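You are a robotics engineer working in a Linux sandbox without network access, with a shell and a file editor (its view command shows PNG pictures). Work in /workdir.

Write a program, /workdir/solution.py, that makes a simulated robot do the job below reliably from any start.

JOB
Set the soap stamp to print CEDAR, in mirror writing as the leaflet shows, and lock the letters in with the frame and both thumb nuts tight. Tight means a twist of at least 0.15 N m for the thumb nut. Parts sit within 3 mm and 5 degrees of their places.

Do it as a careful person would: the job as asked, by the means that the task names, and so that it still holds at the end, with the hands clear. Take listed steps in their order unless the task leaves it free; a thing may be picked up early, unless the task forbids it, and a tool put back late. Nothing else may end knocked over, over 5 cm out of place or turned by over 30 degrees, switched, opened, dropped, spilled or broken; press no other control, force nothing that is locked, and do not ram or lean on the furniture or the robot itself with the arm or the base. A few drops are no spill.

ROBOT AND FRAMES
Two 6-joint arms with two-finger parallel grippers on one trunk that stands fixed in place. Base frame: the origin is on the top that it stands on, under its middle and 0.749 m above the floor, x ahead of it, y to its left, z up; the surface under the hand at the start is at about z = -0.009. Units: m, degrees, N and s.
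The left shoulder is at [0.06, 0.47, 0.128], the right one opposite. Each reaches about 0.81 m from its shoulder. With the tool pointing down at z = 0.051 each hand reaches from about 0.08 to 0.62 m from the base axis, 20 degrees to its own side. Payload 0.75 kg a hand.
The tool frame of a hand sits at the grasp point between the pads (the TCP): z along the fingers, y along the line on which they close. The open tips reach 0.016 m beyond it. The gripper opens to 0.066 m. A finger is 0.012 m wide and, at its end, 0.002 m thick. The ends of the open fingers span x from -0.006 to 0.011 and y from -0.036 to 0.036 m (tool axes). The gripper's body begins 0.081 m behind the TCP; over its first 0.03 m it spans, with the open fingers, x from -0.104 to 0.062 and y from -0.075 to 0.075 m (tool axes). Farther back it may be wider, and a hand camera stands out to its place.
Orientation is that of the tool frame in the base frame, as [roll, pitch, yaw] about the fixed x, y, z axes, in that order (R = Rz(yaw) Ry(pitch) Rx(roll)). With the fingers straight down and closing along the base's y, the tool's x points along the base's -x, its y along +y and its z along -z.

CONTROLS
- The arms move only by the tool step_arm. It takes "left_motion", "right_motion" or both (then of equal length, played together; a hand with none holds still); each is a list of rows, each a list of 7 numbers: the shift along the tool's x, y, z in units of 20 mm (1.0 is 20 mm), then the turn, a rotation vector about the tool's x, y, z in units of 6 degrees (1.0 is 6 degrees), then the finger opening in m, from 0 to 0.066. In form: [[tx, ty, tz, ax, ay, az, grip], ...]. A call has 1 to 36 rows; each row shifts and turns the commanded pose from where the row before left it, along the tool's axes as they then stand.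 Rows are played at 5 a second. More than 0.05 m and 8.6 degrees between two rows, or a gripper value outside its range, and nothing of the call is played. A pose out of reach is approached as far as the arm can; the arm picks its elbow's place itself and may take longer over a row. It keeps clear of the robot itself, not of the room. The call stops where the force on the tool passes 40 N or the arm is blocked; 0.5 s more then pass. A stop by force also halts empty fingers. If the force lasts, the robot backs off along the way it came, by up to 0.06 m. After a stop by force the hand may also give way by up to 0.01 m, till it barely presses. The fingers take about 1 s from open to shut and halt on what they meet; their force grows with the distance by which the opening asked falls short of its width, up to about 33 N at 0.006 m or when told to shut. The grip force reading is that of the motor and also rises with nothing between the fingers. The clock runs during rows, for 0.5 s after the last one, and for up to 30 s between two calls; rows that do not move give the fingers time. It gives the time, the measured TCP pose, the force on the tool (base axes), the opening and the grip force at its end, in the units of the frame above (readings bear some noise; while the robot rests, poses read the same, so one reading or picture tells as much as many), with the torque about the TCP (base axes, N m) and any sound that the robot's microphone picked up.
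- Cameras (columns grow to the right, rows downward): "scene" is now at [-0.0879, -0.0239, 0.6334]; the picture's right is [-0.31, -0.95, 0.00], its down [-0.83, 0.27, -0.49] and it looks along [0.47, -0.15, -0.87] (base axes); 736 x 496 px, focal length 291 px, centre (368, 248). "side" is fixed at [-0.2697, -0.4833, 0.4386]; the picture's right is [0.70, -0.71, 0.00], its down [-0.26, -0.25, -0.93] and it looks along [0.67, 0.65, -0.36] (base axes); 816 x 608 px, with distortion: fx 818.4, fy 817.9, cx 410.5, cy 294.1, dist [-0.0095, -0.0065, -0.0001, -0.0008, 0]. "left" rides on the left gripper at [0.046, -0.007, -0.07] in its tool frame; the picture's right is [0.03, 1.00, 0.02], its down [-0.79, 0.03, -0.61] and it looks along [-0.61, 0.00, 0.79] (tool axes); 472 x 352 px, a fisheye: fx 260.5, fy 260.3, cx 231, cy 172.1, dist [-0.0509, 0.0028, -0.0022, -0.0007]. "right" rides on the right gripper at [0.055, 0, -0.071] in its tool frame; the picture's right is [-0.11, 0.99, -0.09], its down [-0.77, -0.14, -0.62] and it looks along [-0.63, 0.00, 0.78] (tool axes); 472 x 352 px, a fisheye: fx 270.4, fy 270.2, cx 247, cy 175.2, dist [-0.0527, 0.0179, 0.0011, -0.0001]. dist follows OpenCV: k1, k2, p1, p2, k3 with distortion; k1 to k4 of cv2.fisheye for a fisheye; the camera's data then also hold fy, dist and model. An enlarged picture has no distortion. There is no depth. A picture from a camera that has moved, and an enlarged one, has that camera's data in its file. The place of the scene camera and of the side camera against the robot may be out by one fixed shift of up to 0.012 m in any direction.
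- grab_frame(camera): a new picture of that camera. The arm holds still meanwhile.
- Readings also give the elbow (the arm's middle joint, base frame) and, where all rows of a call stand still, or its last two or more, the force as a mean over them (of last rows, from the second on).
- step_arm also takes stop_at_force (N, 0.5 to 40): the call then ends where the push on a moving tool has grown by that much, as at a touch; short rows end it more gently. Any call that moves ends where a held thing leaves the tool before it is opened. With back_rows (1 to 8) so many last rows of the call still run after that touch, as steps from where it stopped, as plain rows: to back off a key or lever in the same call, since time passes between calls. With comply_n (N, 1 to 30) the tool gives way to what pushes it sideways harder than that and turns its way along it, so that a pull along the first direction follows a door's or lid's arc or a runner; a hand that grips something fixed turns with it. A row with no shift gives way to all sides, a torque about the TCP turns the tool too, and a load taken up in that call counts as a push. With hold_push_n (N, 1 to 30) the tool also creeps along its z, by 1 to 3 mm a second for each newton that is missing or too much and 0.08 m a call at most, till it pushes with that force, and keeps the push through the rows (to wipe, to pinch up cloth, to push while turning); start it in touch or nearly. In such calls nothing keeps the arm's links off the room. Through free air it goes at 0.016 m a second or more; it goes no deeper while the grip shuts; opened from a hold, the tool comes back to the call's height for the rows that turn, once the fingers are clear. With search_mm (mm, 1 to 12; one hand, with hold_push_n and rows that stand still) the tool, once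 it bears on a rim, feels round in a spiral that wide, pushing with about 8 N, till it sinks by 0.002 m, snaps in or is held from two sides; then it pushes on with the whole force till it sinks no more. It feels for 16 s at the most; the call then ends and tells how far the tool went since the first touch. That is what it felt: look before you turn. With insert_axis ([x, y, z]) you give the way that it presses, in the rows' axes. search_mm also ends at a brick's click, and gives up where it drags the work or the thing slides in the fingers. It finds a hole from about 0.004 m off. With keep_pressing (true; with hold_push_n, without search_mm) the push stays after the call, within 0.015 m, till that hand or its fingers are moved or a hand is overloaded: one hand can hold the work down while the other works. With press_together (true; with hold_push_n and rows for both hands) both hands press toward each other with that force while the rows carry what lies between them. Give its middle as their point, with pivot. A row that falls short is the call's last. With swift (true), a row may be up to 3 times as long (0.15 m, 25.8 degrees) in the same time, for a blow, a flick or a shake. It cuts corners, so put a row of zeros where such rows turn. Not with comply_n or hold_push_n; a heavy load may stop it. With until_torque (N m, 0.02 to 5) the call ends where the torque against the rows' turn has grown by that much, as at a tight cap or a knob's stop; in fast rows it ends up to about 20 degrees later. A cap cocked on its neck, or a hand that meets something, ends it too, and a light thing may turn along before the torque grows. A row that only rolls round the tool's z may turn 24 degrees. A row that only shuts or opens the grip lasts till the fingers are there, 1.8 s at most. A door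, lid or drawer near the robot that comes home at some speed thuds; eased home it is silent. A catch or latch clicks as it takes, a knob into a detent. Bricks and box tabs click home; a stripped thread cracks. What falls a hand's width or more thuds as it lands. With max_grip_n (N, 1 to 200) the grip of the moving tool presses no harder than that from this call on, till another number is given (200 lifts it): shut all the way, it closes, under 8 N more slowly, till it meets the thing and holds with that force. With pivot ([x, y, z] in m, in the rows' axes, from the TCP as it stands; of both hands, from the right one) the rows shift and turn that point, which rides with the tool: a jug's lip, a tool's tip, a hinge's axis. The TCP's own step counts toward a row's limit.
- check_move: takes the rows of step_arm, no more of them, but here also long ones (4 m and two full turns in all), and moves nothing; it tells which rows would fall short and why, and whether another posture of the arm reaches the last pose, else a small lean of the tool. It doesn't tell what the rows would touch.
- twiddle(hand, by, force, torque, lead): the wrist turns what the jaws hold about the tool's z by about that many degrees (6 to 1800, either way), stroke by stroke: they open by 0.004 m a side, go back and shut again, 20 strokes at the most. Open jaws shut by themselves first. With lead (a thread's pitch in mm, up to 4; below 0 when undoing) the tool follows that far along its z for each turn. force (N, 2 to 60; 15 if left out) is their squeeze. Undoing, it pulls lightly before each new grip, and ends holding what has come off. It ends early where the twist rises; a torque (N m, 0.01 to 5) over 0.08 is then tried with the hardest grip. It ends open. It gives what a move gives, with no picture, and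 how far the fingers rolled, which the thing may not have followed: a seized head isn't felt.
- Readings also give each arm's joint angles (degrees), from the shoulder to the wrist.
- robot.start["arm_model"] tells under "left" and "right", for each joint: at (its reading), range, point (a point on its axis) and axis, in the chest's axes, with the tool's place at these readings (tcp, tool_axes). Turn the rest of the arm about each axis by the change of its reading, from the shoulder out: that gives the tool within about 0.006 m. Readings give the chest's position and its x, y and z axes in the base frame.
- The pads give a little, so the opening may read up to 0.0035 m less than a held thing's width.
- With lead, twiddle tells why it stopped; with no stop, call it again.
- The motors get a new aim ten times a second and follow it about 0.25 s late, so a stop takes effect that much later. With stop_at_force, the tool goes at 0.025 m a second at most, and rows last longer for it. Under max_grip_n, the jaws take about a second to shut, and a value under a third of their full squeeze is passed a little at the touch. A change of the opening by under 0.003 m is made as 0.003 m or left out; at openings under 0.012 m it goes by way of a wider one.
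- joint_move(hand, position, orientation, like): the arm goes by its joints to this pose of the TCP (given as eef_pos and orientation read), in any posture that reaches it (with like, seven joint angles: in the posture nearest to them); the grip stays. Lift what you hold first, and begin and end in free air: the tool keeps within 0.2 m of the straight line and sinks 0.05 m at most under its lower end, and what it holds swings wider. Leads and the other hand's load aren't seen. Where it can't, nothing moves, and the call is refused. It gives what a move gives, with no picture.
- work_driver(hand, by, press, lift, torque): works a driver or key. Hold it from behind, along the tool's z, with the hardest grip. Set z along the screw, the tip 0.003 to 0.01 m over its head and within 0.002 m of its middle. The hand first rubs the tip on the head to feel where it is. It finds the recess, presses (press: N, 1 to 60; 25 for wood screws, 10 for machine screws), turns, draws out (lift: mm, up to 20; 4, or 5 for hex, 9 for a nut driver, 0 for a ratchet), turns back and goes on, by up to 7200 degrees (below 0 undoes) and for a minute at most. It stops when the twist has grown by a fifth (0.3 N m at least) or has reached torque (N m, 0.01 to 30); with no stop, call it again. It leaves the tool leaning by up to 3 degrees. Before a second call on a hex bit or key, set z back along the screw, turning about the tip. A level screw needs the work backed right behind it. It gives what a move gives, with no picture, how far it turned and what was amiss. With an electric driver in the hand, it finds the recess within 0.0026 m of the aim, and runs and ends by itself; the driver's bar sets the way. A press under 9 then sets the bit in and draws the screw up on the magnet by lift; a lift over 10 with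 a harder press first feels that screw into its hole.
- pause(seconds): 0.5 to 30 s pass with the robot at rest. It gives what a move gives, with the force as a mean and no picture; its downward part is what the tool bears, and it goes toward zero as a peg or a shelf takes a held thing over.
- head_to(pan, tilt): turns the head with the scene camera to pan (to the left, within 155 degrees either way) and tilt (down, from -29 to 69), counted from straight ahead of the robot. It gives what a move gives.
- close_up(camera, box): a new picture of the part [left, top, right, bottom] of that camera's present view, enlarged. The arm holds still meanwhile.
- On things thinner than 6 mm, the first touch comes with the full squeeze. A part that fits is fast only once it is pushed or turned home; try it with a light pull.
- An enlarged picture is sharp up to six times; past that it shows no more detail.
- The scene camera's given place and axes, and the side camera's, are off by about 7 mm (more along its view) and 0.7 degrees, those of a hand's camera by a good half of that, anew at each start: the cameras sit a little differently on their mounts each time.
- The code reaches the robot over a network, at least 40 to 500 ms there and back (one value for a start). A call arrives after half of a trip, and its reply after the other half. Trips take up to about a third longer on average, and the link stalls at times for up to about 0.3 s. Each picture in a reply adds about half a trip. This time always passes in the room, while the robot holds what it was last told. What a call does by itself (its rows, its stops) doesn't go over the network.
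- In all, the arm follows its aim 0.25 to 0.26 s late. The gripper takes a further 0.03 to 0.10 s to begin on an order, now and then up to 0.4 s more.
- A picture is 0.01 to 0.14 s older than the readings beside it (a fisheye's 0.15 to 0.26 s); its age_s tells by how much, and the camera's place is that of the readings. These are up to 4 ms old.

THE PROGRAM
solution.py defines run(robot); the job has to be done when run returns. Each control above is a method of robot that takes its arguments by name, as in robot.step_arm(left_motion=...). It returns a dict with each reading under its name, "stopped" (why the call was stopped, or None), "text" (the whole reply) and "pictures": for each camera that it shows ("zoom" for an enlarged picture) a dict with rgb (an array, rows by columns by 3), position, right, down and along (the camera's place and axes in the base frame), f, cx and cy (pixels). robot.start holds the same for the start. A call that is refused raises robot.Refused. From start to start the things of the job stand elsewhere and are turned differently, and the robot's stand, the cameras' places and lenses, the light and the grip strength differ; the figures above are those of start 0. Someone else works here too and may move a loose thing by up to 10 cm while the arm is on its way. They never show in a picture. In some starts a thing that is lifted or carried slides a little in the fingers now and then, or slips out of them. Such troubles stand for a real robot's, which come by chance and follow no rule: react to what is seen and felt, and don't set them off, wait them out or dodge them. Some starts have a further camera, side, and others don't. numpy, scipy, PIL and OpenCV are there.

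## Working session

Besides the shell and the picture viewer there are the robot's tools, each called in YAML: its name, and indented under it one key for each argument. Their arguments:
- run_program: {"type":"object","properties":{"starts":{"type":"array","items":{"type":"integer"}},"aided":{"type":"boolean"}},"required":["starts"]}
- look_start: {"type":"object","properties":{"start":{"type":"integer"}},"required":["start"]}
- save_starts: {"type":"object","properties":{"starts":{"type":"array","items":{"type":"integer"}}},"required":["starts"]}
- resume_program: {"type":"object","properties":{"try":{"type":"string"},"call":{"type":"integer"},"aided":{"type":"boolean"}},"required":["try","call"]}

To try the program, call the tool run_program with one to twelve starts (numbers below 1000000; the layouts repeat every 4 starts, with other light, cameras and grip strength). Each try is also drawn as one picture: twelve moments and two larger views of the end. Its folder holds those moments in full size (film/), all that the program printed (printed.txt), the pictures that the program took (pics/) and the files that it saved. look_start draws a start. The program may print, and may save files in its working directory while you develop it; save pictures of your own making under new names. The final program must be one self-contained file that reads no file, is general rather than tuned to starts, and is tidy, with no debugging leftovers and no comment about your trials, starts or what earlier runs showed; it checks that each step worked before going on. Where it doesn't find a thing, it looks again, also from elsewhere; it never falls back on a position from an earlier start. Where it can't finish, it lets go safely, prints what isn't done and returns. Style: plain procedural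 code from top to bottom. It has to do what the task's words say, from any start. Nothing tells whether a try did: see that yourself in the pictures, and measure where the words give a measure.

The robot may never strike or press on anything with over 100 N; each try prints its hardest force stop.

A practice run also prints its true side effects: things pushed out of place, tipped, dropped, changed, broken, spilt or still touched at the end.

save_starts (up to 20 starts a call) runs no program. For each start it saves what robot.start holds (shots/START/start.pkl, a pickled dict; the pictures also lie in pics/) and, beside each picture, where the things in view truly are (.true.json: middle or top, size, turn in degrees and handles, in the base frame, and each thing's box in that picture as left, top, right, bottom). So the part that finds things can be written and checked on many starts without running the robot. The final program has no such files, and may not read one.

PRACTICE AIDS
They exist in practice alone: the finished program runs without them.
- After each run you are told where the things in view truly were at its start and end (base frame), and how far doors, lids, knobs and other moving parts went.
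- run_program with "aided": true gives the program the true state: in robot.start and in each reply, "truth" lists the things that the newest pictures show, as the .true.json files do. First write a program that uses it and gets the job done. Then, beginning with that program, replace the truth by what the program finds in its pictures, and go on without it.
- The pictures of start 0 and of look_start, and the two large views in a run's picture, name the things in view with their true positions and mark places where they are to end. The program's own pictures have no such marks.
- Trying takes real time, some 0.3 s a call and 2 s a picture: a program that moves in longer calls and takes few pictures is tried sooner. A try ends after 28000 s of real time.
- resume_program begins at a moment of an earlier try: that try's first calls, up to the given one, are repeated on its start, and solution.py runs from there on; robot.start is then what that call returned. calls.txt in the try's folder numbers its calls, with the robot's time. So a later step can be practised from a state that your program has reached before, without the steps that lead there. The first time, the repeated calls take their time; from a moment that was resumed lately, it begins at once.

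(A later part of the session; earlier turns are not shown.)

```bash
cd /workdir && cat src/b_vis.py
```

```text
# ---------------------------------------------------------------- fitting shapes to pictures
# A camera is a dict with its pose, its enlarged pictures and the fingers that stand before it.

def stated_pose(picture):
    out = pose(np.array(picture["position"]) * 1000)
    out[:3, :3] = Rotation.from_matrix(np.array([picture[k] for k in ("right", "down", "along")]).T).as_matrix()
    return out


def prepare(picture):
    """A picture with its exposure evened out, its grain measured and its lens data."""
    rgb = np.sqrt(picture["rgb"].astype(np.float32) + 8)
    mix = np.array([[0.577, 0.577, 0.577], [1.06, -1.06, 0], [0.61, 0.61, -1.22]], np.float32)
    image = cv2.GaussianBlur(rgb @ mix.T * np.float32(200 / np.median(rgb)), (0, 0), 0.8)
    grain = np.median(norm(cv2.blur(image[:, 2:] - image[:, :-2], (1, 5)), axis=2)) / 2
    return {"rgb": picture["rgb"], "image": image, "grain": max(0.5, grain), "f": picture["f"], "maps": {},
            "centre": np.array([picture["cx"], picture["cy"]]) - 0.5, "size": np.array(image.shape[1::-1])}


def pixels(view, points):
    return points[..., :2] / np.maximum(points[..., 2:], 1) * view["f"] + view["centre"]


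def normals(view, to_camera, edges):
    here = pixels(view, carry(to_camera, edges[:, :3]))
    step = pixels(view, carry(to_camera, edges[:, :3] + 0.1 * edges[:, 3:])) - here
    return here, np.c_[step[:, 1], -step[:, 0]] / (norm(step, axis=1)[:, None] + 1e-9)


def hidden(points, eye, frame, solids):
    """Which of the points lie behind these solids, as seen from the eye."""
    points, eye = carry(inv(frame), points), carry(inv(frame), eye)
    out = np.zeros(len(points), bool)
    for solid in solids:
        rate = (eye - points) @ solid[:, :3].T
        cut = -(points @ solid[:, :3].T + solid[:, 3] + 0.1) / np.where(abs(rate) < 1e-9, 1e-9, rate)
        out |= np.where(rate < 0, cut, 0).max(1, initial=0) < np.where(rate < 0, 1, cut).min(1, initial=1)
    return out


def moved_edges(motion, edges):
    return np.c_[carry(motion, edges[:, :3]), edges[:, 3:] @ motion[:3, :3].T]


def finger_frames(tool, gap):
    return [tool @ np.diag([1, side, 1, 1]) @ pose((0, gap / 2, 0)) for side in (1, -1)]


def visible_edges(camera, name, place):
    """The edges of a part at this place that the camera can see."""
    shape, frame, eye = shapes[name], scaled(place), camera["pose"][:3, 3]
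    local = carry(inv(frame), eye)
    edges = [shape["edges"]]
    for x, radius, low, high in shape["drums"]:
        half = np.arccos(min(1, radius / np.hypot(local[0] - x, local[1])))
        for a in np.arctan2(local[1], local[0] - x) + np.array([half, -half]):
            foot = (x + radius * np.cos(a), radius * np.sin(a))
            edges += line((*foot, low), (*foot, high), 1.2)
    edges = moved_edges(frame, np.concatenate(edges))
    edges = edges[~hidden(edges[:, :3], eye, frame, shape["solids"])]
    if shape["rim"] is not None and local[2] - LETTER_TOP > 0.6 * norm(local[:2]):
        rim = shape["rim"]
        sight = (local - rim[:, :3]) / (local[2] - LETTER_TOP)
        edges = np.r_[edges, moved_edges(frame, rim[sight[:, 0] * rim[:, 4] - sight[:, 1] * rim[:, 3] < 0.08])]
    seen = np.zeros(len(edges), bool)
    for view in camera["views"]:
        seen |= inside(view, pixels(view, carry(inv(camera["pose"]), edges[:, :3])))
    edges = edges[seen]
    for other, there in parts.items():
        if other != name and len(edges):
            edges = edges[~hidden(edges[:, :3], eye, scaled(there), shapes[other]["solids"])]
    for finger in camera["fingers"]:
        padded = [solid - [0, 0, 0, 0.7] for solid in shapes["finger"]["solids"]]
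        edges = edges[~hidden(edges[:, :3], eye, camera["pose"] @ finger, padded)]
    return edges


def inside(view, spots):
    return (spots > 4).all(-1) & (spots < view["size"] - 5).all(-1)


def edge_maps(view, blur):
    """For eight directions, how clearly an edge runs that way near each pixel."""
    if blur not in view["maps"]:
        smooth = cv2.GaussianBlur(view["image"], (0, 0), 0.8)
        dx, dy = cv2.Sobel(smooth, -1, 1, 0) / 8, cv2.Sobel(smooth, -1, 0, 1) / 8
        xx, yy, xy = (dx * dx).sum(2), (dy * dy).sum(2), (dx * dy).sum(2)
        total = xx + yy + (1.5 + 2 * view["grain"]) ** 2
        maps = []
        for a in np.arange(8) * np.pi / 4:
            match = ((xx - yy) * np.cos(a) + 2 * xy * np.sin(a)) / total
            maps.append(cv2.GaussianBlur(np.maximum(match, 0.3 * match).astype(np.float32), (0, 0), blur))
        view["maps"][blur] = np.pad(np.array(maps)[:, 1:-1, 1:-1], ((0, 0), (1, 1), (1, 1)))
    return view["maps"][blur]


def search(camera, edges, pivot, spread, tries=1500):
    """The motion of these edges that best lays them on the pictures, by a narrowing random search."""
    edges = edges[random.permutation(len(edges))[:300]]
    to_camera, spread = inv(camera["pose"]), np.array(spread, float)
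    best = np.zeros((1, 6))
    for width, blur in ((1, 3.5), (0.4, 3.5), (0.25, 3.5), (0.15, 1.5), (0.08, 1.5), (0.04, 1.5)):
        trial = np.r_[best, best[random.integers(len(best), size=tries)]
                      + random.normal(size=(tries, 6)) * width * (spread > 0)]
        turns = to_camera[:3, :3] @ Rotation.from_rotvec(trial[:, 3:] * spread[3:], degrees=True).as_matrix()
        shifts = carry(to_camera, pivot + trial[:, :3] * spread[:3])
        score = -0.001 * len(edges) * (trial ** 2).sum(1)
        for view in camera["views"]:
            spots, across = normals(view, to_camera, edges)
            keep = inside(view, spots)
            way = np.round(np.arctan2(across[keep, 1], across[keep, 0]) * 8 / np.pi).astype(int) % 8
            spots = pixels(view, (edges[keep, :3] - pivot) @ turns.transpose(0, 2, 1) + shifts[:, None])
            spots = np.clip(spots + 0.5, 0, view["size"] - 1).astype(int)
            score += edge_maps(view, blur)[way, spots[..., 1], spots[..., 0]].sum(1)
        best = trial[np.argsort(-score)[:int(6 + 40 * width)]]
    return about(pivot, best[0] * spread)


def measure(camera, edges, reach):
    """For edge points: where they are, how a shift moves them across the edge in the picture, how many
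    pixels off the picture's edge lies, and how clear that edge is."""
    to_camera, rows = inv(camera["pose"]), [np.zeros((0, 8))]
    for view in camera["views"]:
        spots, across = normals(view, to_camera, edges)
        keep = inside(view, spots)
        if not keep.any():
            continue
        spots, across, points = spots[keep], across[keep], edges[keep, :3]
        steps = np.arange(-reach - 1, reach + 1.1, 0.5)
        grid = (spots[:, None, None] + across[:, None, None] * steps[:, None, None]
                + (across[:, ::-1] * [-1, 1])[:, None, None] * np.arange(-2, 3)[:, None])
        strip = cv2.remap(view["image"], grid.reshape(len(spots), -1, 2).astype(np.float32), None,
                          cv2.INTER_CUBIC, borderMode=cv2.BORDER_REPLICATE).reshape(len(spots), -1, 5, 3)
        slope = norm((strip[:, 2:] - strip[:, :-2]).mean(2), axis=2)
        askew = norm(strip[:, 1:-1, 4] - strip[:, 1:-1, 0], axis=2) / 4
        clear = np.clip((slope - 1.5 * askew) / view["grain"] / 2 - 0.5, 0, 1)
        peak = (slope[:, 1:-1] >= slope[:, 2:]) & (slope[:, 1:-1] > slope[:, :-2])
        merit = peak * (clear * slope ** 0.4)[:, 1:-1] * np.exp(-(steps[2:-2] / reach) ** 2)
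        row, at = np.arange(len(spots)), merit.argmax(1) + 1
        before, top, after = slope[row, at - 1], slope[row, at], slope[row, at + 1]
        offset = steps[at + 1] + np.clip((before - after) / np.minimum(before - 2 * top + after, -1e-6), -1, 1) / 4
        local = carry(to_camera, points)
        rate = np.c_[across, -(across * local[:, :2]).sum(1) / local[:, 2]] * view["f"] / local[:, 2:]
        rows.append(np.c_[points, rate @ to_camera[:3, :3], offset, clear[row, at] * (merit.max(1) > 0)])
    rows = np.concatenate(rows)
    return rows[:, :3], rows[:, 3:6], rows[:, 6], rows[:, 7]


def support(camera, edges):
    """The share of these edges that the pictures confirm."""
    _, _, offset, clear = measure(camera, edges, 2)
    return float(np.mean((abs(offset) < 1.2) * (clear > 0.2))) if len(offset) >= 15 else 0.0


def twist_rates(points, rate, pivot):
    return np.c_[rate, np.radians(np.cross(points - pivot, rate))]


def robust_step(rates, offset, clear, so_far, reach):
    """Least squares that discounts stray edges; the unknowns are in units of their expected spread."""
    step = np.zeros(rates.shape[1])
    for width in (0.6, 0.4, 0.25, 0.25, 0.25):
        weight = clear / (1 + ((offset - rates @ step) / max(0.7, width * reach)) ** 2) ** 2
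        step = np.linalg.solve(rates.T @ (rates * weight[:, None]) + np.eye(len(step)),
                               rates.T @ (weight * offset) - so_far)
    return step


def align(camera, edges, pivot, spread, reaches=(5, 4, 3, 2, 2)):
    """The small motion that lays these edges exactly on the pictures."""
    motion, so_far = np.eye(4), np.zeros(6)
    for reach in reaches:
        points, rate, offset, clear = measure(camera, moved_edges(motion, edges), reach)
        step = robust_step(twist_rates(points, rate, pivot) * spread, offset, clear, so_far, reach)
        so_far += step
        motion = about(pivot, step * spread) @ motion
    return motion


def fit_part(camera, name, place, spread, pivot=None, tries=500):
    """Where a part is, starting from a guess, and how well the pictures confirm it."""
    pivot = place[:3, 3] if pivot is None else pivot
    edges = visible_edges(camera, name, place)
    if len(edges) < 15:
        return place, 0.0
    if tries:
        place = search(camera, edges, pivot, spread, tries) @ place
    for reaches in ((5, 4, 3), (3, 2, 2)):
        place = align(camera, visible_edges(camera, name, place), pivot, spread, reaches) @ place
    return place, support(camera, visible_edges(camera, name, place))


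def all_edges(camera, names):
    return np.concatenate([np.zeros((0, 6))] + [visible_edges(camera, name, parts[name]) for name in names])


def fit_camera(camera, names, pivot, spread, tries=0):
    """Correct a camera's pose from the parts that it sees; tells how well the pictures confirm it."""
    if tries:
        camera["pose"] = inv(search(camera, all_edges(camera, names), pivot, spread, tries)) @ camera["pose"]
    for reaches in ((6, 5, 4), (3, 2, 2)):
        edges = all_edges(camera, names)
        camera["pose"] = inv(align(camera, edges, pivot, spread, reaches)) @ camera["pose"]
    return support(camera, edges)


def fit_layout(camera):
    """Fit the scene camera's height and lean over the board together with the places of all parts."""
    names, centre = list(parts), parts["holder"][:3, 3].copy()
    spread = np.array([[0, 0, 40, 2, 2, 0]] + [[10, 10, 3 * (name == "frame"), 0, 0, 5] for name in names], float)
    so_far = np.zeros(spread.size)
    for reach in (6, 6, 5, 4, 3, 3, 2, 2):
        rows = []
        for k, name in enumerate(names, 1):
            points, rate, offset, clear = measure(camera, visible_edges(camera, name, parts[name]), reach)
            rates = np.zeros((len(points), spread.size))
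            rates[:, :6] = -twist_rates(points, rate, centre)
            rates[:, 6 * k:6 * k + 6] = twist_rates(points, rate, parts[name][:3, 3])
            rows.append(np.c_[rates * spread.ravel(), offset, clear])
        rows = np.concatenate(rows)
        step = robust_step(rows[:, :-2], rows[:, -2], rows[:, -1], so_far, reach)
        so_far += step
        twists = step.reshape(-1, 6) * spread
        camera["pose"] = about(centre, twists[0]) @ camera["pose"]
        for name, twist in zip(names, twists[1:]):
            parts[name] = about(parts[name][:3, 3], twist) @ parts[name]


# ---------------------------------------------------------------- finding parts anywhere on the table

def tones(rgb):
    mix = np.array([[0.33, 0.33, 0.33], [1.2, -1.2, 0], [0.4, 0.4, -0.8]], np.float32)
    return np.log(rgb.astype(np.float32) + 15) @ mix.T


def plan_view(camera, view, height, cell):
    """A picture redrawn as from above for things at one height, and the place of each of its cells."""
    eye = camera["pose"][:3, 3]
    rays = np.c_[(box((0, 1), (0, 1), (0,))[0][:, :2] * view["size"] - view["centre"]) / view["f"], np.ones(4)]
    rays = rays @ camera["pose"][:3, :3].T
    corners = eye[:2] + rays[:, :2] * (height - eye[2]) / np.minimum(rays[:, 2:], -0.2)
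    low, high = np.maximum(corners.min(0), (0, -550)), np.minimum(corners.max(0), (650, 550))
    xs, ys = np.meshgrid(np.arange(low[0], high[0], cell), np.arange(low[1], high[1], cell))
    grid = np.dstack([xs, ys, np.full_like(xs, height)])
    spots = pixels(view, carry(inv(camera["pose"]), grid)).astype(np.float32)
    blur = max(0.5, 0.4 * cell * view["f"] / norm(grid.mean((0, 1)) - eye))
    smooth = cv2.GaussianBlur(tones(view["rgb"]), (0, 0), blur)
    return cv2.remap(smooth, spots, None, cv2.INTER_LINEAR, borderMode=cv2.BORDER_REPLICATE), grid, inside(view, spots)


def sketch(name, angle, cell, slant):
    """A part's look from above at this heading, and the area that counts; cell is in kit units."""
    board, black, steel, red, cream = (85, 115, 110), (48, 50, 52), (140, 143, 142), (180, 62, 42), (185, 175, 115)
    radius = 13 if name in STROKES else 22 if name in NUTS else 95
    cells = 2 * int(radius / cell) + 1
    canvas = np.zeros((4 * cells, 4 * cells, 4), np.uint8)

    def paint(outline, colour, depth=0.0, width=0.0):
        outline = np.array(outline, float)[:, :2] @ spin(angle)[:2, :2].T
        spots = ((np.r_[outline, outline + slant * depth] * 4 / cell + 2 * cells - 0.5) * 16).astype(np.int32)
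        if width:
            cv2.polylines(canvas, [spots[:len(outline)]], False, (*colour, 255), int(width * 4 / cell), shift=4)
        else:
            cv2.fillConvexPoly(canvas, cv2.convexHull(spots), (*colour, 255), shift=4)

    def oblong(x, y):
        return box((-x, x), (-y, y), (0,))[0]

    if name in STROKES:
        paint(oblong(BLOCK_X, BLOCK_Y) + [*(slant * 1.5 @ spin(angle)[:2, :2]), 0], black)
        for path in STROKES[name]:
            paint(path, cream, width=2.2 * STROKE_R)
    elif name in NUTS:
        paint(circle(0, NUT_R + 3, 0, 24)[0], board, NUT_TOP)
        paint(circle(0, NUT_R, 0, 24)[0], red, NUT_TOP)
        paint(circle(0, NUT_BORE_R, 0, 12)[0], (60, 25, 18))
    elif name == "holder":
        paint(oblong(HOLDER_X + 9, HOLDER_Y + 9), board, HOLDER_TOP)
        paint(oblong(HOLDER_X, HOLDER_Y), black, HOLDER_TOP)
        for x in (STUD_X, -STUD_X):
            paint(circle(x, STUD_R, 0, 12)[0], steel, HOLDER_TOP - STUD_TOP)
    else:
        paint(oblong(FRAME_X + 6, FRAME_Y + 6), (65, 90, 86), FRAME_TOP)
        for bar in walls(FRAME_X, FRAME_Y, WINDOW_X, WINDOW_Y, (0,)):
            paint(bar, steel, FRAME_TOP / 2)
        for x in (STUD_X, -STUD_X):
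            paint(circle(x, HOLE_R, 0, 12)[0], black)
    area = canvas[..., 3:].astype(np.float32) / 255
    small = cv2.resize(np.dstack([tones(canvas[..., :3]) * area, area]), (cells, cells), interpolation=cv2.INTER_AREA)
    return small[..., :3] / np.maximum(small[..., 3:], 1e-3), small[..., 3]


def likeness(plan, drawing, area):
    """Normalised correlation of a sketch with every spot of a plan view."""
    area = area / area.sum()
    drawing = drawing - (drawing * area[..., None]).sum((0, 1))
    energy = (drawing ** 2 * area[..., None]).sum()
    match = sum(cv2.filter2D(plan[..., k], -1, drawing[..., k] * area) for k in range(3))
    variance = cv2.filter2D((plan ** 2).sum(2), -1, area) - (cv2.filter2D(plan, -1, area) ** 2).sum(2)
    return match / np.sqrt(energy * (np.maximum(variance, 0) + 0.1 * energy))


def cream_patches(plan, grid, valid):
    """A plan view cut down to a strip of those patches where yellow strokes lie on a dark ground."""
    def mean(layer):
        return cv2.GaussianBlur(layer, (0, 0), 5)

    light, yellow = plan[..., 0], plan[..., 2]
    score = (mean(light * yellow) - mean(light) * mean(yellow)) * valid
    peaks = np.argwhere(score == cv2.dilate(score, np.ones((13, 13))))
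    peaks = peaks[np.argsort(-score[tuple(peaks.T)])[:36]]
    span = np.arange(-26, 26)
    rows = np.clip(peaks[:, 0, None, None] + span[:, None], 0, len(score) - 1)
    columns = np.clip(peaks[:, 1, None, None] + span, 0, score.shape[1] - 1)
    middle = (abs(span[:, None]) < 15) & (abs(span) < 15)
    return [np.concatenate(tiles) for tiles in (plan[rows, columns], grid[rows, columns], valid[rows, columns] & middle)]


def candidates(camera, name, floor=0.0, count=3):
    """The likeliest places of a part that stands upright at this height, with their likeness."""
    if name in STROKES:
        top, cell, angles = LETTER_TOP - 0.5, 1.0, range(0, 360, 10)
    elif name in NUTS:
        top, cell, angles = NUT_TOP, 2.0, [0]
    else:
        top, cell, angles = HOLDER_TOP if name == "holder" else FRAME_TOP, 3.5, range(-180, 0, 5)
    found = []
    for view in camera["views"]:
        plan, grid, valid = plan_view(camera, view, floor + sized(top), sized(cell))
        sight = camera["pose"][:3, 3] - grid[valid].mean(0)
        if name in STROKES:
            plan, grid, valid = cream_patches(plan, grid, valid)
        scores = np.array([likeness(plan, *sketch(name, a, cell, sight[:2] / sight[2])) for a in angles])
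        best = scores.max(0) * valid
        for i, j in np.argwhere((best == cv2.dilate(best, np.ones((13, 13)))) & (best > 0.35)):
            found.append((best[i, j], pose((*grid[i, j, :2], floor), (0, 0, angles[scores[:, i, j].argmax()]))))
    kept = []
    for score, place in sorted(found, key=lambda each: -each[0]):
        if len(kept) < count and all(norm(place[:3, 3] - other[:3, 3]) > sized(12) for _, other in kept):
            kept.append((score, place))
    return kept
```

```bash
cd /workdir && cat src/c_arm.py src/d_look.py
```

```text
# ---------------------------------------------------------------- arm model and its calibration
# world["errors"] holds the board's pose (6) and size (1) against the robot, then for each arm its joint
# offsets (6), its sag (2) and its camera's seat (6). A Kalman filter refines them with every picture.

class Setback(Exception):
    """A step did not work out; the scene has to be looked at again."""


def forward(arm, joints):
    """The tool's pose at these joint readings, and its rates per degree of each joint."""
    frame, axes, points = np.eye(4), [], []
    for axis, point, angle in zip(arm["axes"], arm["points"], joints - arm["at"]):
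        axes.append(frame[:3, :3] @ axis)
        points.append(carry(frame, point))
        frame = frame @ about(point, np.r_[0, 0, 0, axis * angle])
    frame = frame @ arm["tool"]
    return frame, np.c_[np.radians(np.cross(axes, frame[:3, 3] - points)), axes].T


def true_tool(arm, joints, errors=None):
    """Where the tool really is over the board at these joint readings."""
    errors = world["errors"] if errors is None else errors
    own = errors[arm["errors"]]
    sag = own[6:8] * (np.sin(np.radians([joints[1], joints[1] + joints[2]])) - [0.5, 1])
    frame = pose(errors[:3], errors[3:6]) @ forward(arm, joints + own[:6] + np.r_[0, sag, 0, 0, 0])[0]
    frame[:3, 3] += errors[6] / 100 * (frame[:3, 3] - world["eye"])
    return frame


def camera_seat(arm, errors=None):
    errors = world["errors"] if errors is None else errors
    return about(np.array([PAD_X, 0, TIP]), errors[arm["errors"]][8:]) @ arm["seat"]


def solve_joints(arm, goal, joints, reached):
    for _ in range(25):
        miss = difference(goal, reached(joints))
        if abs(miss).max() < 0.002:
            return joints
        rates = forward(arm, joints)[1]
        step = np.linalg.solve(rates.T @ rates + 1e-4 * np.eye(6), rates.T @ miss)
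        joints = joints + step * min(1, 25 / abs(step).max())
    return None


def joints_for(arm, goal):
    """The joint readings that put the tool at this pose, or None where that is out of easy reach."""
    out = goal[:2, 3] - arm["points"][0, :2]
    swing = np.degrees(np.arctan2(out[1], out[0]))
    roll = (swing - heading(goal)) % 360 - 180
    seed = np.array([swing * arm["axes"][0, 2], 20, 80, 0, 80, roll * arm["axes"][0, 2]])
    joints = solve_joints(arm, goal, seed, lambda q: true_tool(arm, q))
    if joints is None:
        return None
    joints[5] = (joints[5] + 180) % 360 - 180
    fits = (joints > arm["range"][:, 0] + 2).all() and (joints < arm["range"][:, 1] - 2).all()
    return joints if fits and joints[2] > 26 else None


def learn(arm, seen):
    """Refine the calibration with the pose at which a hand's camera was seen to be."""
    def camera_at(errors):
        return true_tool(arm, arm["joints"], errors) @ camera_seat(arm, errors) @ inv(arm["seat"])

    prior, doubt = world["errors"], world["doubt"]
    drift = np.zeros(len(prior))
    drift[arm["errors"]][:6] = 0.02
    doubt = doubt + np.diag(drift ** 2)
    errors = prior
    for _ in range(2):
        expected = camera_at(errors)
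        rates = np.array([difference(camera_at(errors + 0.01 * unit), expected) / 0.01
                          for unit in np.eye(len(prior))]).T
        gain = doubt @ rates.T @ inv(rates @ doubt @ rates.T + np.diag([0.45] * 3 + [0.2] * 3) ** 2)
        errors = prior + gain @ (difference(seen @ inv(arm["seat"]), expected) + rates @ (errors - prior))
    world["errors"], world["doubt"] = errors, doubt - gain @ rates @ doubt


def set_up_arms(robot):
    start = robot.start
    chest = pose(np.array(start["chest position"]) * 1000)
    chest[:3, :3] = Rotation.from_matrix(np.array(start["chest axes"]).T).as_matrix()
    for k, hand in enumerate(HANDS):
        model = start["arm_model"][hand]
        axes = np.array(model["axis"])[JOINTS] @ chest[:3, :3].T
        tool = pose(np.array(model["tcp"]) * 1000)
        tool[:3, :3] = Rotation.from_matrix(np.array(model["tool_axes"]).T).as_matrix()
        arms[hand] = {"hand": hand, "side": 1 - 2 * k, "axes": axes / norm(axes, axis=1)[:, None],
                      "points": carry(chest, np.array(model["point"])[JOINTS] * 1000), "tool": chest @ tool,
                      "at": np.array(model["at"])[JOINTS], "range": np.array(model["range"])[JOINTS],
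                      "errors": slice(7 + 14 * k, 21 + 14 * k), "opening": 50.0, "held": None, "parked": False,
                      "lag": np.array([[0.18, 1.8, 0.9, 0.2, 0.25, 0.12], [-0.18, 0.15, -0.05, -0.2, -0.25, -0.12]]),
                      "lens": start["pictures"][hand],
                      "seat": inv(read_pose(start, hand)) @ stated_pose(start["pictures"][hand])}
    take_readings(start)
    spread = [10, 10, 10, 0.1, 0.1, 1, 3] + 2 * [1.5, 1, 1, 3.5, 3, 3.5, 0.4, 0.5, 0.25, 0.25, 0.25, 0.3, 0.3, 0.3]
    world.update(errors=np.zeros(len(spread)), doubt=np.diag(np.array(spread) ** 2), eye=np.zeros(3))


# ---------------------------------------------------------------- moving
# Friction makes each joint stop short of its aim by a lag that depends on the way it last turned.

def read_pose(reply, hand):
    out = pose(np.array(reply[hand + "_eef_pos"]) * 1000)
    out[:3, :3] = Rotation.from_euler("xyz", reply[hand + "_orientation"], degrees=True).as_matrix()
    return out


def take_readings(reply):
    for hand, arm in arms.items():
        joints = np.array(reply[hand + "_joint angles"])[JOINTS]
        frame, rates = forward(arm, joints)
        miss = difference(read_pose(reply, hand), frame)
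        arm["joints"] = joints + np.linalg.solve(rates.T @ rates + 9 * np.eye(6), rates.T @ miss)
        arm["gap"] = reply[hand + "_finger_gap"] * 1000
    return reply


def tool_now(arm):
    return true_tool(arm, arm["joints"])


def play(robot, arm, aims, rest=1, pace=30.0, **options):
    """Lead the commanded joints through these aims, with the tool going straight from each to the next."""
    rows, last = [], forward(arm, arm["aim"])[0]
    for aim in aims:
        first, final = last, forward(arm, aim)[0]
        turn = aim - arm["aim"]
        swept = abs(turn[[0, 3, 5]]).sum() + abs(turn[[1, 2, 4]].sum())
        count = int(max(norm(final[:3, 3] - first[:3, 3]) / pace, swept / 8)) + 1
        for share in np.arange(1, count + 1) / count:
            frame = forward(arm, arm["aim"] + share * turn)[0]
            frame[:3, 3] = first[:3, 3] + share * (final[:3, 3] - first[:3, 3])
            step = difference(inv(last) @ frame, np.eye(4))
            rows.append([*(step[:3] / 20).tolist(), *(step[3:] / 6).tolist(), arm["opening"] / 1000])
            last = frame
        arm["aim"] = aim
    rows += [[0.0] * 6 + [arm["opening"] / 1000]] * rest
    arm["parked"] = False
    for k in range(0, len(rows), 36):
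        reply = take_readings(robot.step_arm(**{arm["hand"] + "_motion": rows[k:k + 36]}, **options))
        if reply["stopped"]:
            arm["aim"] = arm["joints"] - arm["lag"].mean(0)
            raise Setback(f"the {arm['hand']} arm was stopped: {reply['stopped']}")
    return reply


def turn_joints(robot, arm, turn, **how):
    """Turn each joint by so much, allowing for its lag; joints with no turn keep their aim."""
    way, before, each = (turn > 0).astype(int), arm["joints"], np.arange(6)
    aim = np.where(abs(turn) > 0.02, before + turn - arm["lag"][way, each], arm["aim"])
    reply = play(robot, arm, [aim], **how)
    followed = (arm["joints"] - before) * np.sign(turn) > 0.06
    stuck = ~followed & (abs(turn) > 0.02)
    change = np.clip(arm["joints"] - aim - arm["lag"][way, each], -0.3, 0.3)
    arm["lag"][way, each] += change * (0.5 * followed + 0.3 * stuck)
    return reply


def move(robot, arm, goal, **how):
    joints = joints_for(arm, goal)
    if joints is None:
        raise Setback(f"a pose is out of the {arm['hand']} arm's reach")
    return turn_joints(robot, arm, joints - arm["joints"], **how)


def set_fingers(robot, arm, opening, rest=3, **options):
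    arm["opening"] = float(np.clip(opening, 0, 66))
    return play(robot, arm, [], rest=rest, **options)


def pointing_down(position, angle):
    """The tool's pose with the fingers down and its x axis, the camera's side, at this heading."""
    return pose(position, (0, 0, angle)) @ pose(turn=(180, 0, 0))


def park(robot, arm):
    """Take the arm beside its own base, out of the way and out of the pictures."""
    if arm["parked"]:
        return
    goal = pointing_down((250, 410 * arm["side"], 210), 180)
    take_readings(robot.joint_move(hand=arm["hand"], position=(goal[:3, 3] / 1000).tolist(),
                                   orientation=[180, 0, 180], like=[17, -30, 0, 120, 0, 90, 17]))
    arm["aim"] = solve_joints(arm, goal, arm["joints"], lambda q: forward(arm, q)[0])
    arm["parked"] = True


# ---------------------------------------------------------------- looking

def scene_spots(points):
    lens = world["lens"]
    local = carry(inv(world["scene"]), np.array(points, float))
    return local[:, :2] / local[:, 2:] * lens["f"] + [lens["cx"], lens["cy"]]


def scene_camera(robot, middles, zoom):
    """Enlarged pictures of the scene camera round these pixels."""
    size = np.array(world["lens"]["rgb"].shape[1::-1])
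    half, views = np.ceil(size / zoom / 2), []
    for middle in middles:
        middle = np.clip(np.round(middle), half, size - half)
        reply = robot.close_up(camera="scene", box=[int(v) for v in (*(middle - half), *(middle + half))])
        views.append(prepare(reply["pictures"]["zoom"]))
    return {"pose": world["scene"], "views": views, "fingers": []}


def overview(robot, middle, width):
    spots = scene_spots([middle, np.add(middle, (0, width, 0))])
    return scene_camera(robot, spots[:1], max(1.0, world["lens"]["rgb"].shape[1] / norm(spots[1] - spots[0])))


def close_ups(robot, names):
    """Fully enlarged scene pictures that together show these parts."""
    room, tiles = np.array(world["lens"]["rgb"].shape[1::-1]) / 5.6 - 8, []
    for name in sorted(names, key=lambda name: parts[name][1, 3]):
        spots = scene_spots(carry(scaled(parts[name]), shapes[name]["corners"]))
        for k, tile in enumerate(tiles):
            if (np.ptp(np.r_[tile, spots], axis=0) < room).all():
                tiles[k] = np.r_[tile, spots]
                break
        else:
            tiles.append(spots)
    return scene_camera(robot, [(tile.min(0) + tile.max(0)) / 2 for tile in tiles], 5.6)


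def flat_spread(name, shift=2.0):
    return [shift, shift, 0, 0, 0, 0 if name in NUTS else 2.5 * shift if name in STROKES else shift]


def kind(name):
    return "nut" if name in NUTS else "block" if name in STROKES else name


def discover(camera, name, floor=0.0):
    """The best place for a part among those that look like it and are not taken by another of its kind."""
    best = (0.0, None)
    for score, place in candidates(camera, name, floor, 5 if name in NUTS else 3):
        if any(other != name and kind(other) == kind(name) and norm((there - place)[:2, 3]) < sized(11)
               for other, there in parts.items()):
            continue
        place, confirmed = fit_part(camera, name, place, flat_spread(name, 2.5))
        if confirmed > 0.6 and score > 0.5 and score + confirmed > best[0]:
            best = (score + confirmed, place)
    return best


def find_kit(robot, pan, down):
    """Find all parts with the scene camera, and that camera's pose over the board."""
    parts.clear()
    take_readings(robot.head_to(pan=pan, tilt=down))
    take_readings(robot.pause(seconds=1))
    world["lens"] = robot.grab_frame(camera="scene")["pictures"]["scene"]
    world["scene"] = stated_pose(world["lens"])
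    world["eye"] = eye = world["scene"][:3, 3].copy()
    camera, fits = overview(robot, (300, 0, 0), 850), []
    for world["scale"] in (0.88, 0.98, 1.08, 1.18, 1.3):
        for score, place in candidates(camera, "holder", count=1):
            place, confirmed = fit_part(camera, "holder", place, [12, 6, 20, 0, 0, 2], tries=2000)
            ratio = eye[2] / (eye[2] - place[2, 3])
            place[:3, 3] = eye + ratio * (place[:3, 3] - eye)
            fits.append((confirmed + score, world["scale"] * ratio, place))
    if not fits:
        return False
    _, world["scale"], parts["holder"] = max(fits, key=lambda fit: fit[0])
    camera = overview(robot, parts["holder"][:3, 3] + (45, 0, 0), 620)
    for name in ("frame",) + NUTS + tuple(STROKES):
        _, place = discover(camera, name, 7.5 * (name == "frame"))
        if place is not None:
            parts[name] = place
    camera = close_ups(robot, parts)
    for name in parts:
        parts[name], _ = fit_part(camera, name, parts[name], flat_spread(name, 1))
    fit_layout(camera)
    world["scene"] = camera["pose"]
    for name in list(parts):
        if support(camera, visible_edges(camera, name, parts[name])) < 0.65:
            del parts[name]
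    return all(name in parts for name in ("holder", "frame") + NUTS + tuple(WORD))


def hand_camera(robot, arm, half=118):
    """An enlarged picture of what lies at and below the fingertips."""
    lens = arm["lens"]
    top = max(0, int(lens["cy"]) - 172)
    corners = [int(lens["cx"]) - half, top, int(lens["cx"]) + half, min(top + 2 * half, len(lens["rgb"]))]
    view = prepare(robot.close_up(camera=arm["hand"], box=corners)["pictures"]["zoom"])
    return {"pose": tool_now(arm) @ camera_seat(arm), "views": [view],
            "fingers": finger_frames(inv(camera_seat(arm)), arm["gap"])}


def within_reach(arm, position, radius):
    out = position[:2] - arm["points"][0, :2]
    return np.r_[arm["points"][0, :2] + out * min(1, radius / norm(out)), position[2]]


def calibrate(robot, arm):
    """Look at the kit from a few sides, to learn where the camera sits and how the joint readings are off."""
    side, shots = arm["side"], []
    for shift, angle in (((40, 90 * side, 160), 90 * side), ((30, 190 * side, 120), 100 * side),
                         ((10, 40 * side, 130), 170 * side), ((110, 80 * side, 110), 30 * side)):
        move(robot, arm, pointing_down(within_reach(arm, parts["holder"][:3, 3] + shift, 520), angle), rest=3)
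        shots.append((arm["joints"], arm["gap"], hand_camera(robot, arm, 140)))
    gap = np.mean([gap for _, gap, _ in shots])
    edges = np.concatenate([moved_edges(frame, shapes["finger"]["edges"]) for frame in finger_frames(np.eye(4), gap)])
    camera = {"pose": arm["seat"], "views": [shot["views"][0] for _, _, shot in shots]}
    tip, spread = np.array([PAD_X, 0, TIP]), np.array([4, 4, 4, 0.25, 0.25, 0.25])
    camera["pose"] = inv(search(camera, edges, tip, spread, 3000)) @ camera["pose"]
    arm["seat"] = camera["pose"] = inv(align(camera, edges, tip, spread)) @ camera["pose"]
    if support(camera, edges) < 0.6:
        raise Setback(f"the {arm['hand']} camera does not show its fingers clearly")
    good = 0
    for arm["joints"], _, camera in shots:
        camera.update(pose=tool_now(arm) @ camera_seat(arm), fingers=finger_frames(inv(camera_seat(arm)), gap))
        spread = np.array([3, 3, 3, 0.7, 0.7, 0.7] if good else [8, 8, 8, 3, 3, 3])
        if fit_camera(camera, parts, tool_now(arm)[:3, 3], spread, 2000 if good else 10000) > 0.65:
            learn(arm, camera["pose"])
            good += 1
    if good < 3:
        raise Setback(f"the {arm['hand']} camera does not show the kit where the scene camera does")


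def settle_scale():
    """Give the map the true size that the arms' travel has shown."""
    ratio = 1 / (1 + world["errors"][6] / 100)
    shift = world["eye"] * (ratio - 1)
    for frame in [*parts.values(), world["scene"]]:
        frame[:3, 3] = frame[:3, 3] * ratio - shift * (1, 1, 0)
    world["scale"] *= ratio
    world["errors"][2] += shift[2]
    world["errors"][6] = 0
    world["doubt"] -= np.outer(world["doubt"][6], world["doubt"][6]) / world["doubt"][6, 6]
```

```bash
cd /workdir && cat dev/dbg.py dev/e4.py dev/build.sh; ls runs runs/006_start0
```

```text
def overlay(camera, names=None, z=1, extra=None):
    out = []
    for view in camera["views"]:
        im = cv2.resize(view["rgb"][..., ::-1], None, fx=z, fy=z, interpolation=cv2.INTER_CUBIC)
        one = dict(camera, views=[view])
        E = all_edges(one, parts if names is None else names)
        if extra is not None: E = np.r_[E, extra]
        P, _, off, cl = measure(one, E, 2)
        for u, g in zip(pixels(view, carry(inv(camera["pose"]), P)), (abs(off) < 1.2) & (cl > 0.2)):
            cv2.circle(im, tuple((((u + .5) * z - .5) * 16).astype(int)), 10, (0, 255, 0) if g else (0, 0, 255), -1, cv2.LINE_AA, 4)
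        out.append(im)
    return out
np.set_printoptions(precision=2, suppress=True, linewidth=200)
import time, pickle
_fc = fit_camera
def fit_camera(camera, names, pivot, spread, tries=0):
    p0 = camera["pose"]; s = _fc(camera, names, pivot, spread, tries)
    if tries: print('  fit_camera', round(s, 2), difference(camera["pose"] @ inv(p0) @ pose(pivot), pose(pivot)))
    return s
def run(robot):
    t0 = time.time(); build_shapes(); set_up_arms(robot)
    for a in arms.values(): park(robot, a)
    print(find_kit(robot, 0, 58), world['scale'], list(parts), time.time()-t0)
    for a in arms.values():
        s0 = a['seat']; calibrate(robot, a); park(robot, a); print('seat', difference(a['seat'], s0), 'err', world['errors'][:7], world['errors'][a['errors']])
    settle_scale(); print(world['scale'], time.time()-t0)
    B = inv(pose(world['errors'][:3], world['errors'][3:6]))
    print({n: (B@parts[n])[:3, 3].round(1).tolist() for n in ('holder', 'C', 'E')})
    arm = arms['left' if parts['holder'][1, 3] > 50 else 'right']
    move(robot, arm, pointing_down(parts['holder'][:3, 3]+(0, 0, 70), heading(parts['holder'])+180*(arm['side'] > 0)), rest=3)
    out = []
    def see(tag):
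        cam = hand_camera(robot, arm); t = tool_now(arm)
        s = fit_camera(cam, parts, t[:3, 3], np.array([1, 1, 1, .3, .3, .3]))
        T = cam['pose']@inv(camera_seat(arm)); qv = solve_joints(arm, T, arm['joints'], lambda q: true_tool(arm, q))
        out.append((tag, arm['aim'].copy(), arm['joints'].copy(), qv, T, t, s)); return cam
    cv2.imwrite('ov.png', overlay(see('0'), z=2)[0])
    for i in range(2): play(robot, arm, [], rest=2); see('still')
    for j, sg, n in ((0, 1, 7), (3, 1, 9), (4, -1, 8), (2, 1, 9), (1, 1, 8)):
        for i in range(n):
            play(robot, arm, [arm['aim']+np.eye(6)[j]*0.08*sg], rest=2); see(f'j{j}')
    pickle.dump(out, open('out.pkl', 'wb'))
#!/bin/bash
cd /workdir; cat src/*.py "$@" > solution.py
runs:
002_start0
003_start0
003_start1
003_start2
003_start3
004_start0
004_start1
004_start3
005_start0
005_start1
005_start2
005_start3
006_start0
006_start2

runs/006_start0:
calls.txt
film
film.png
out.pkl
ov.png
pics
printed.txt
solution.py
```

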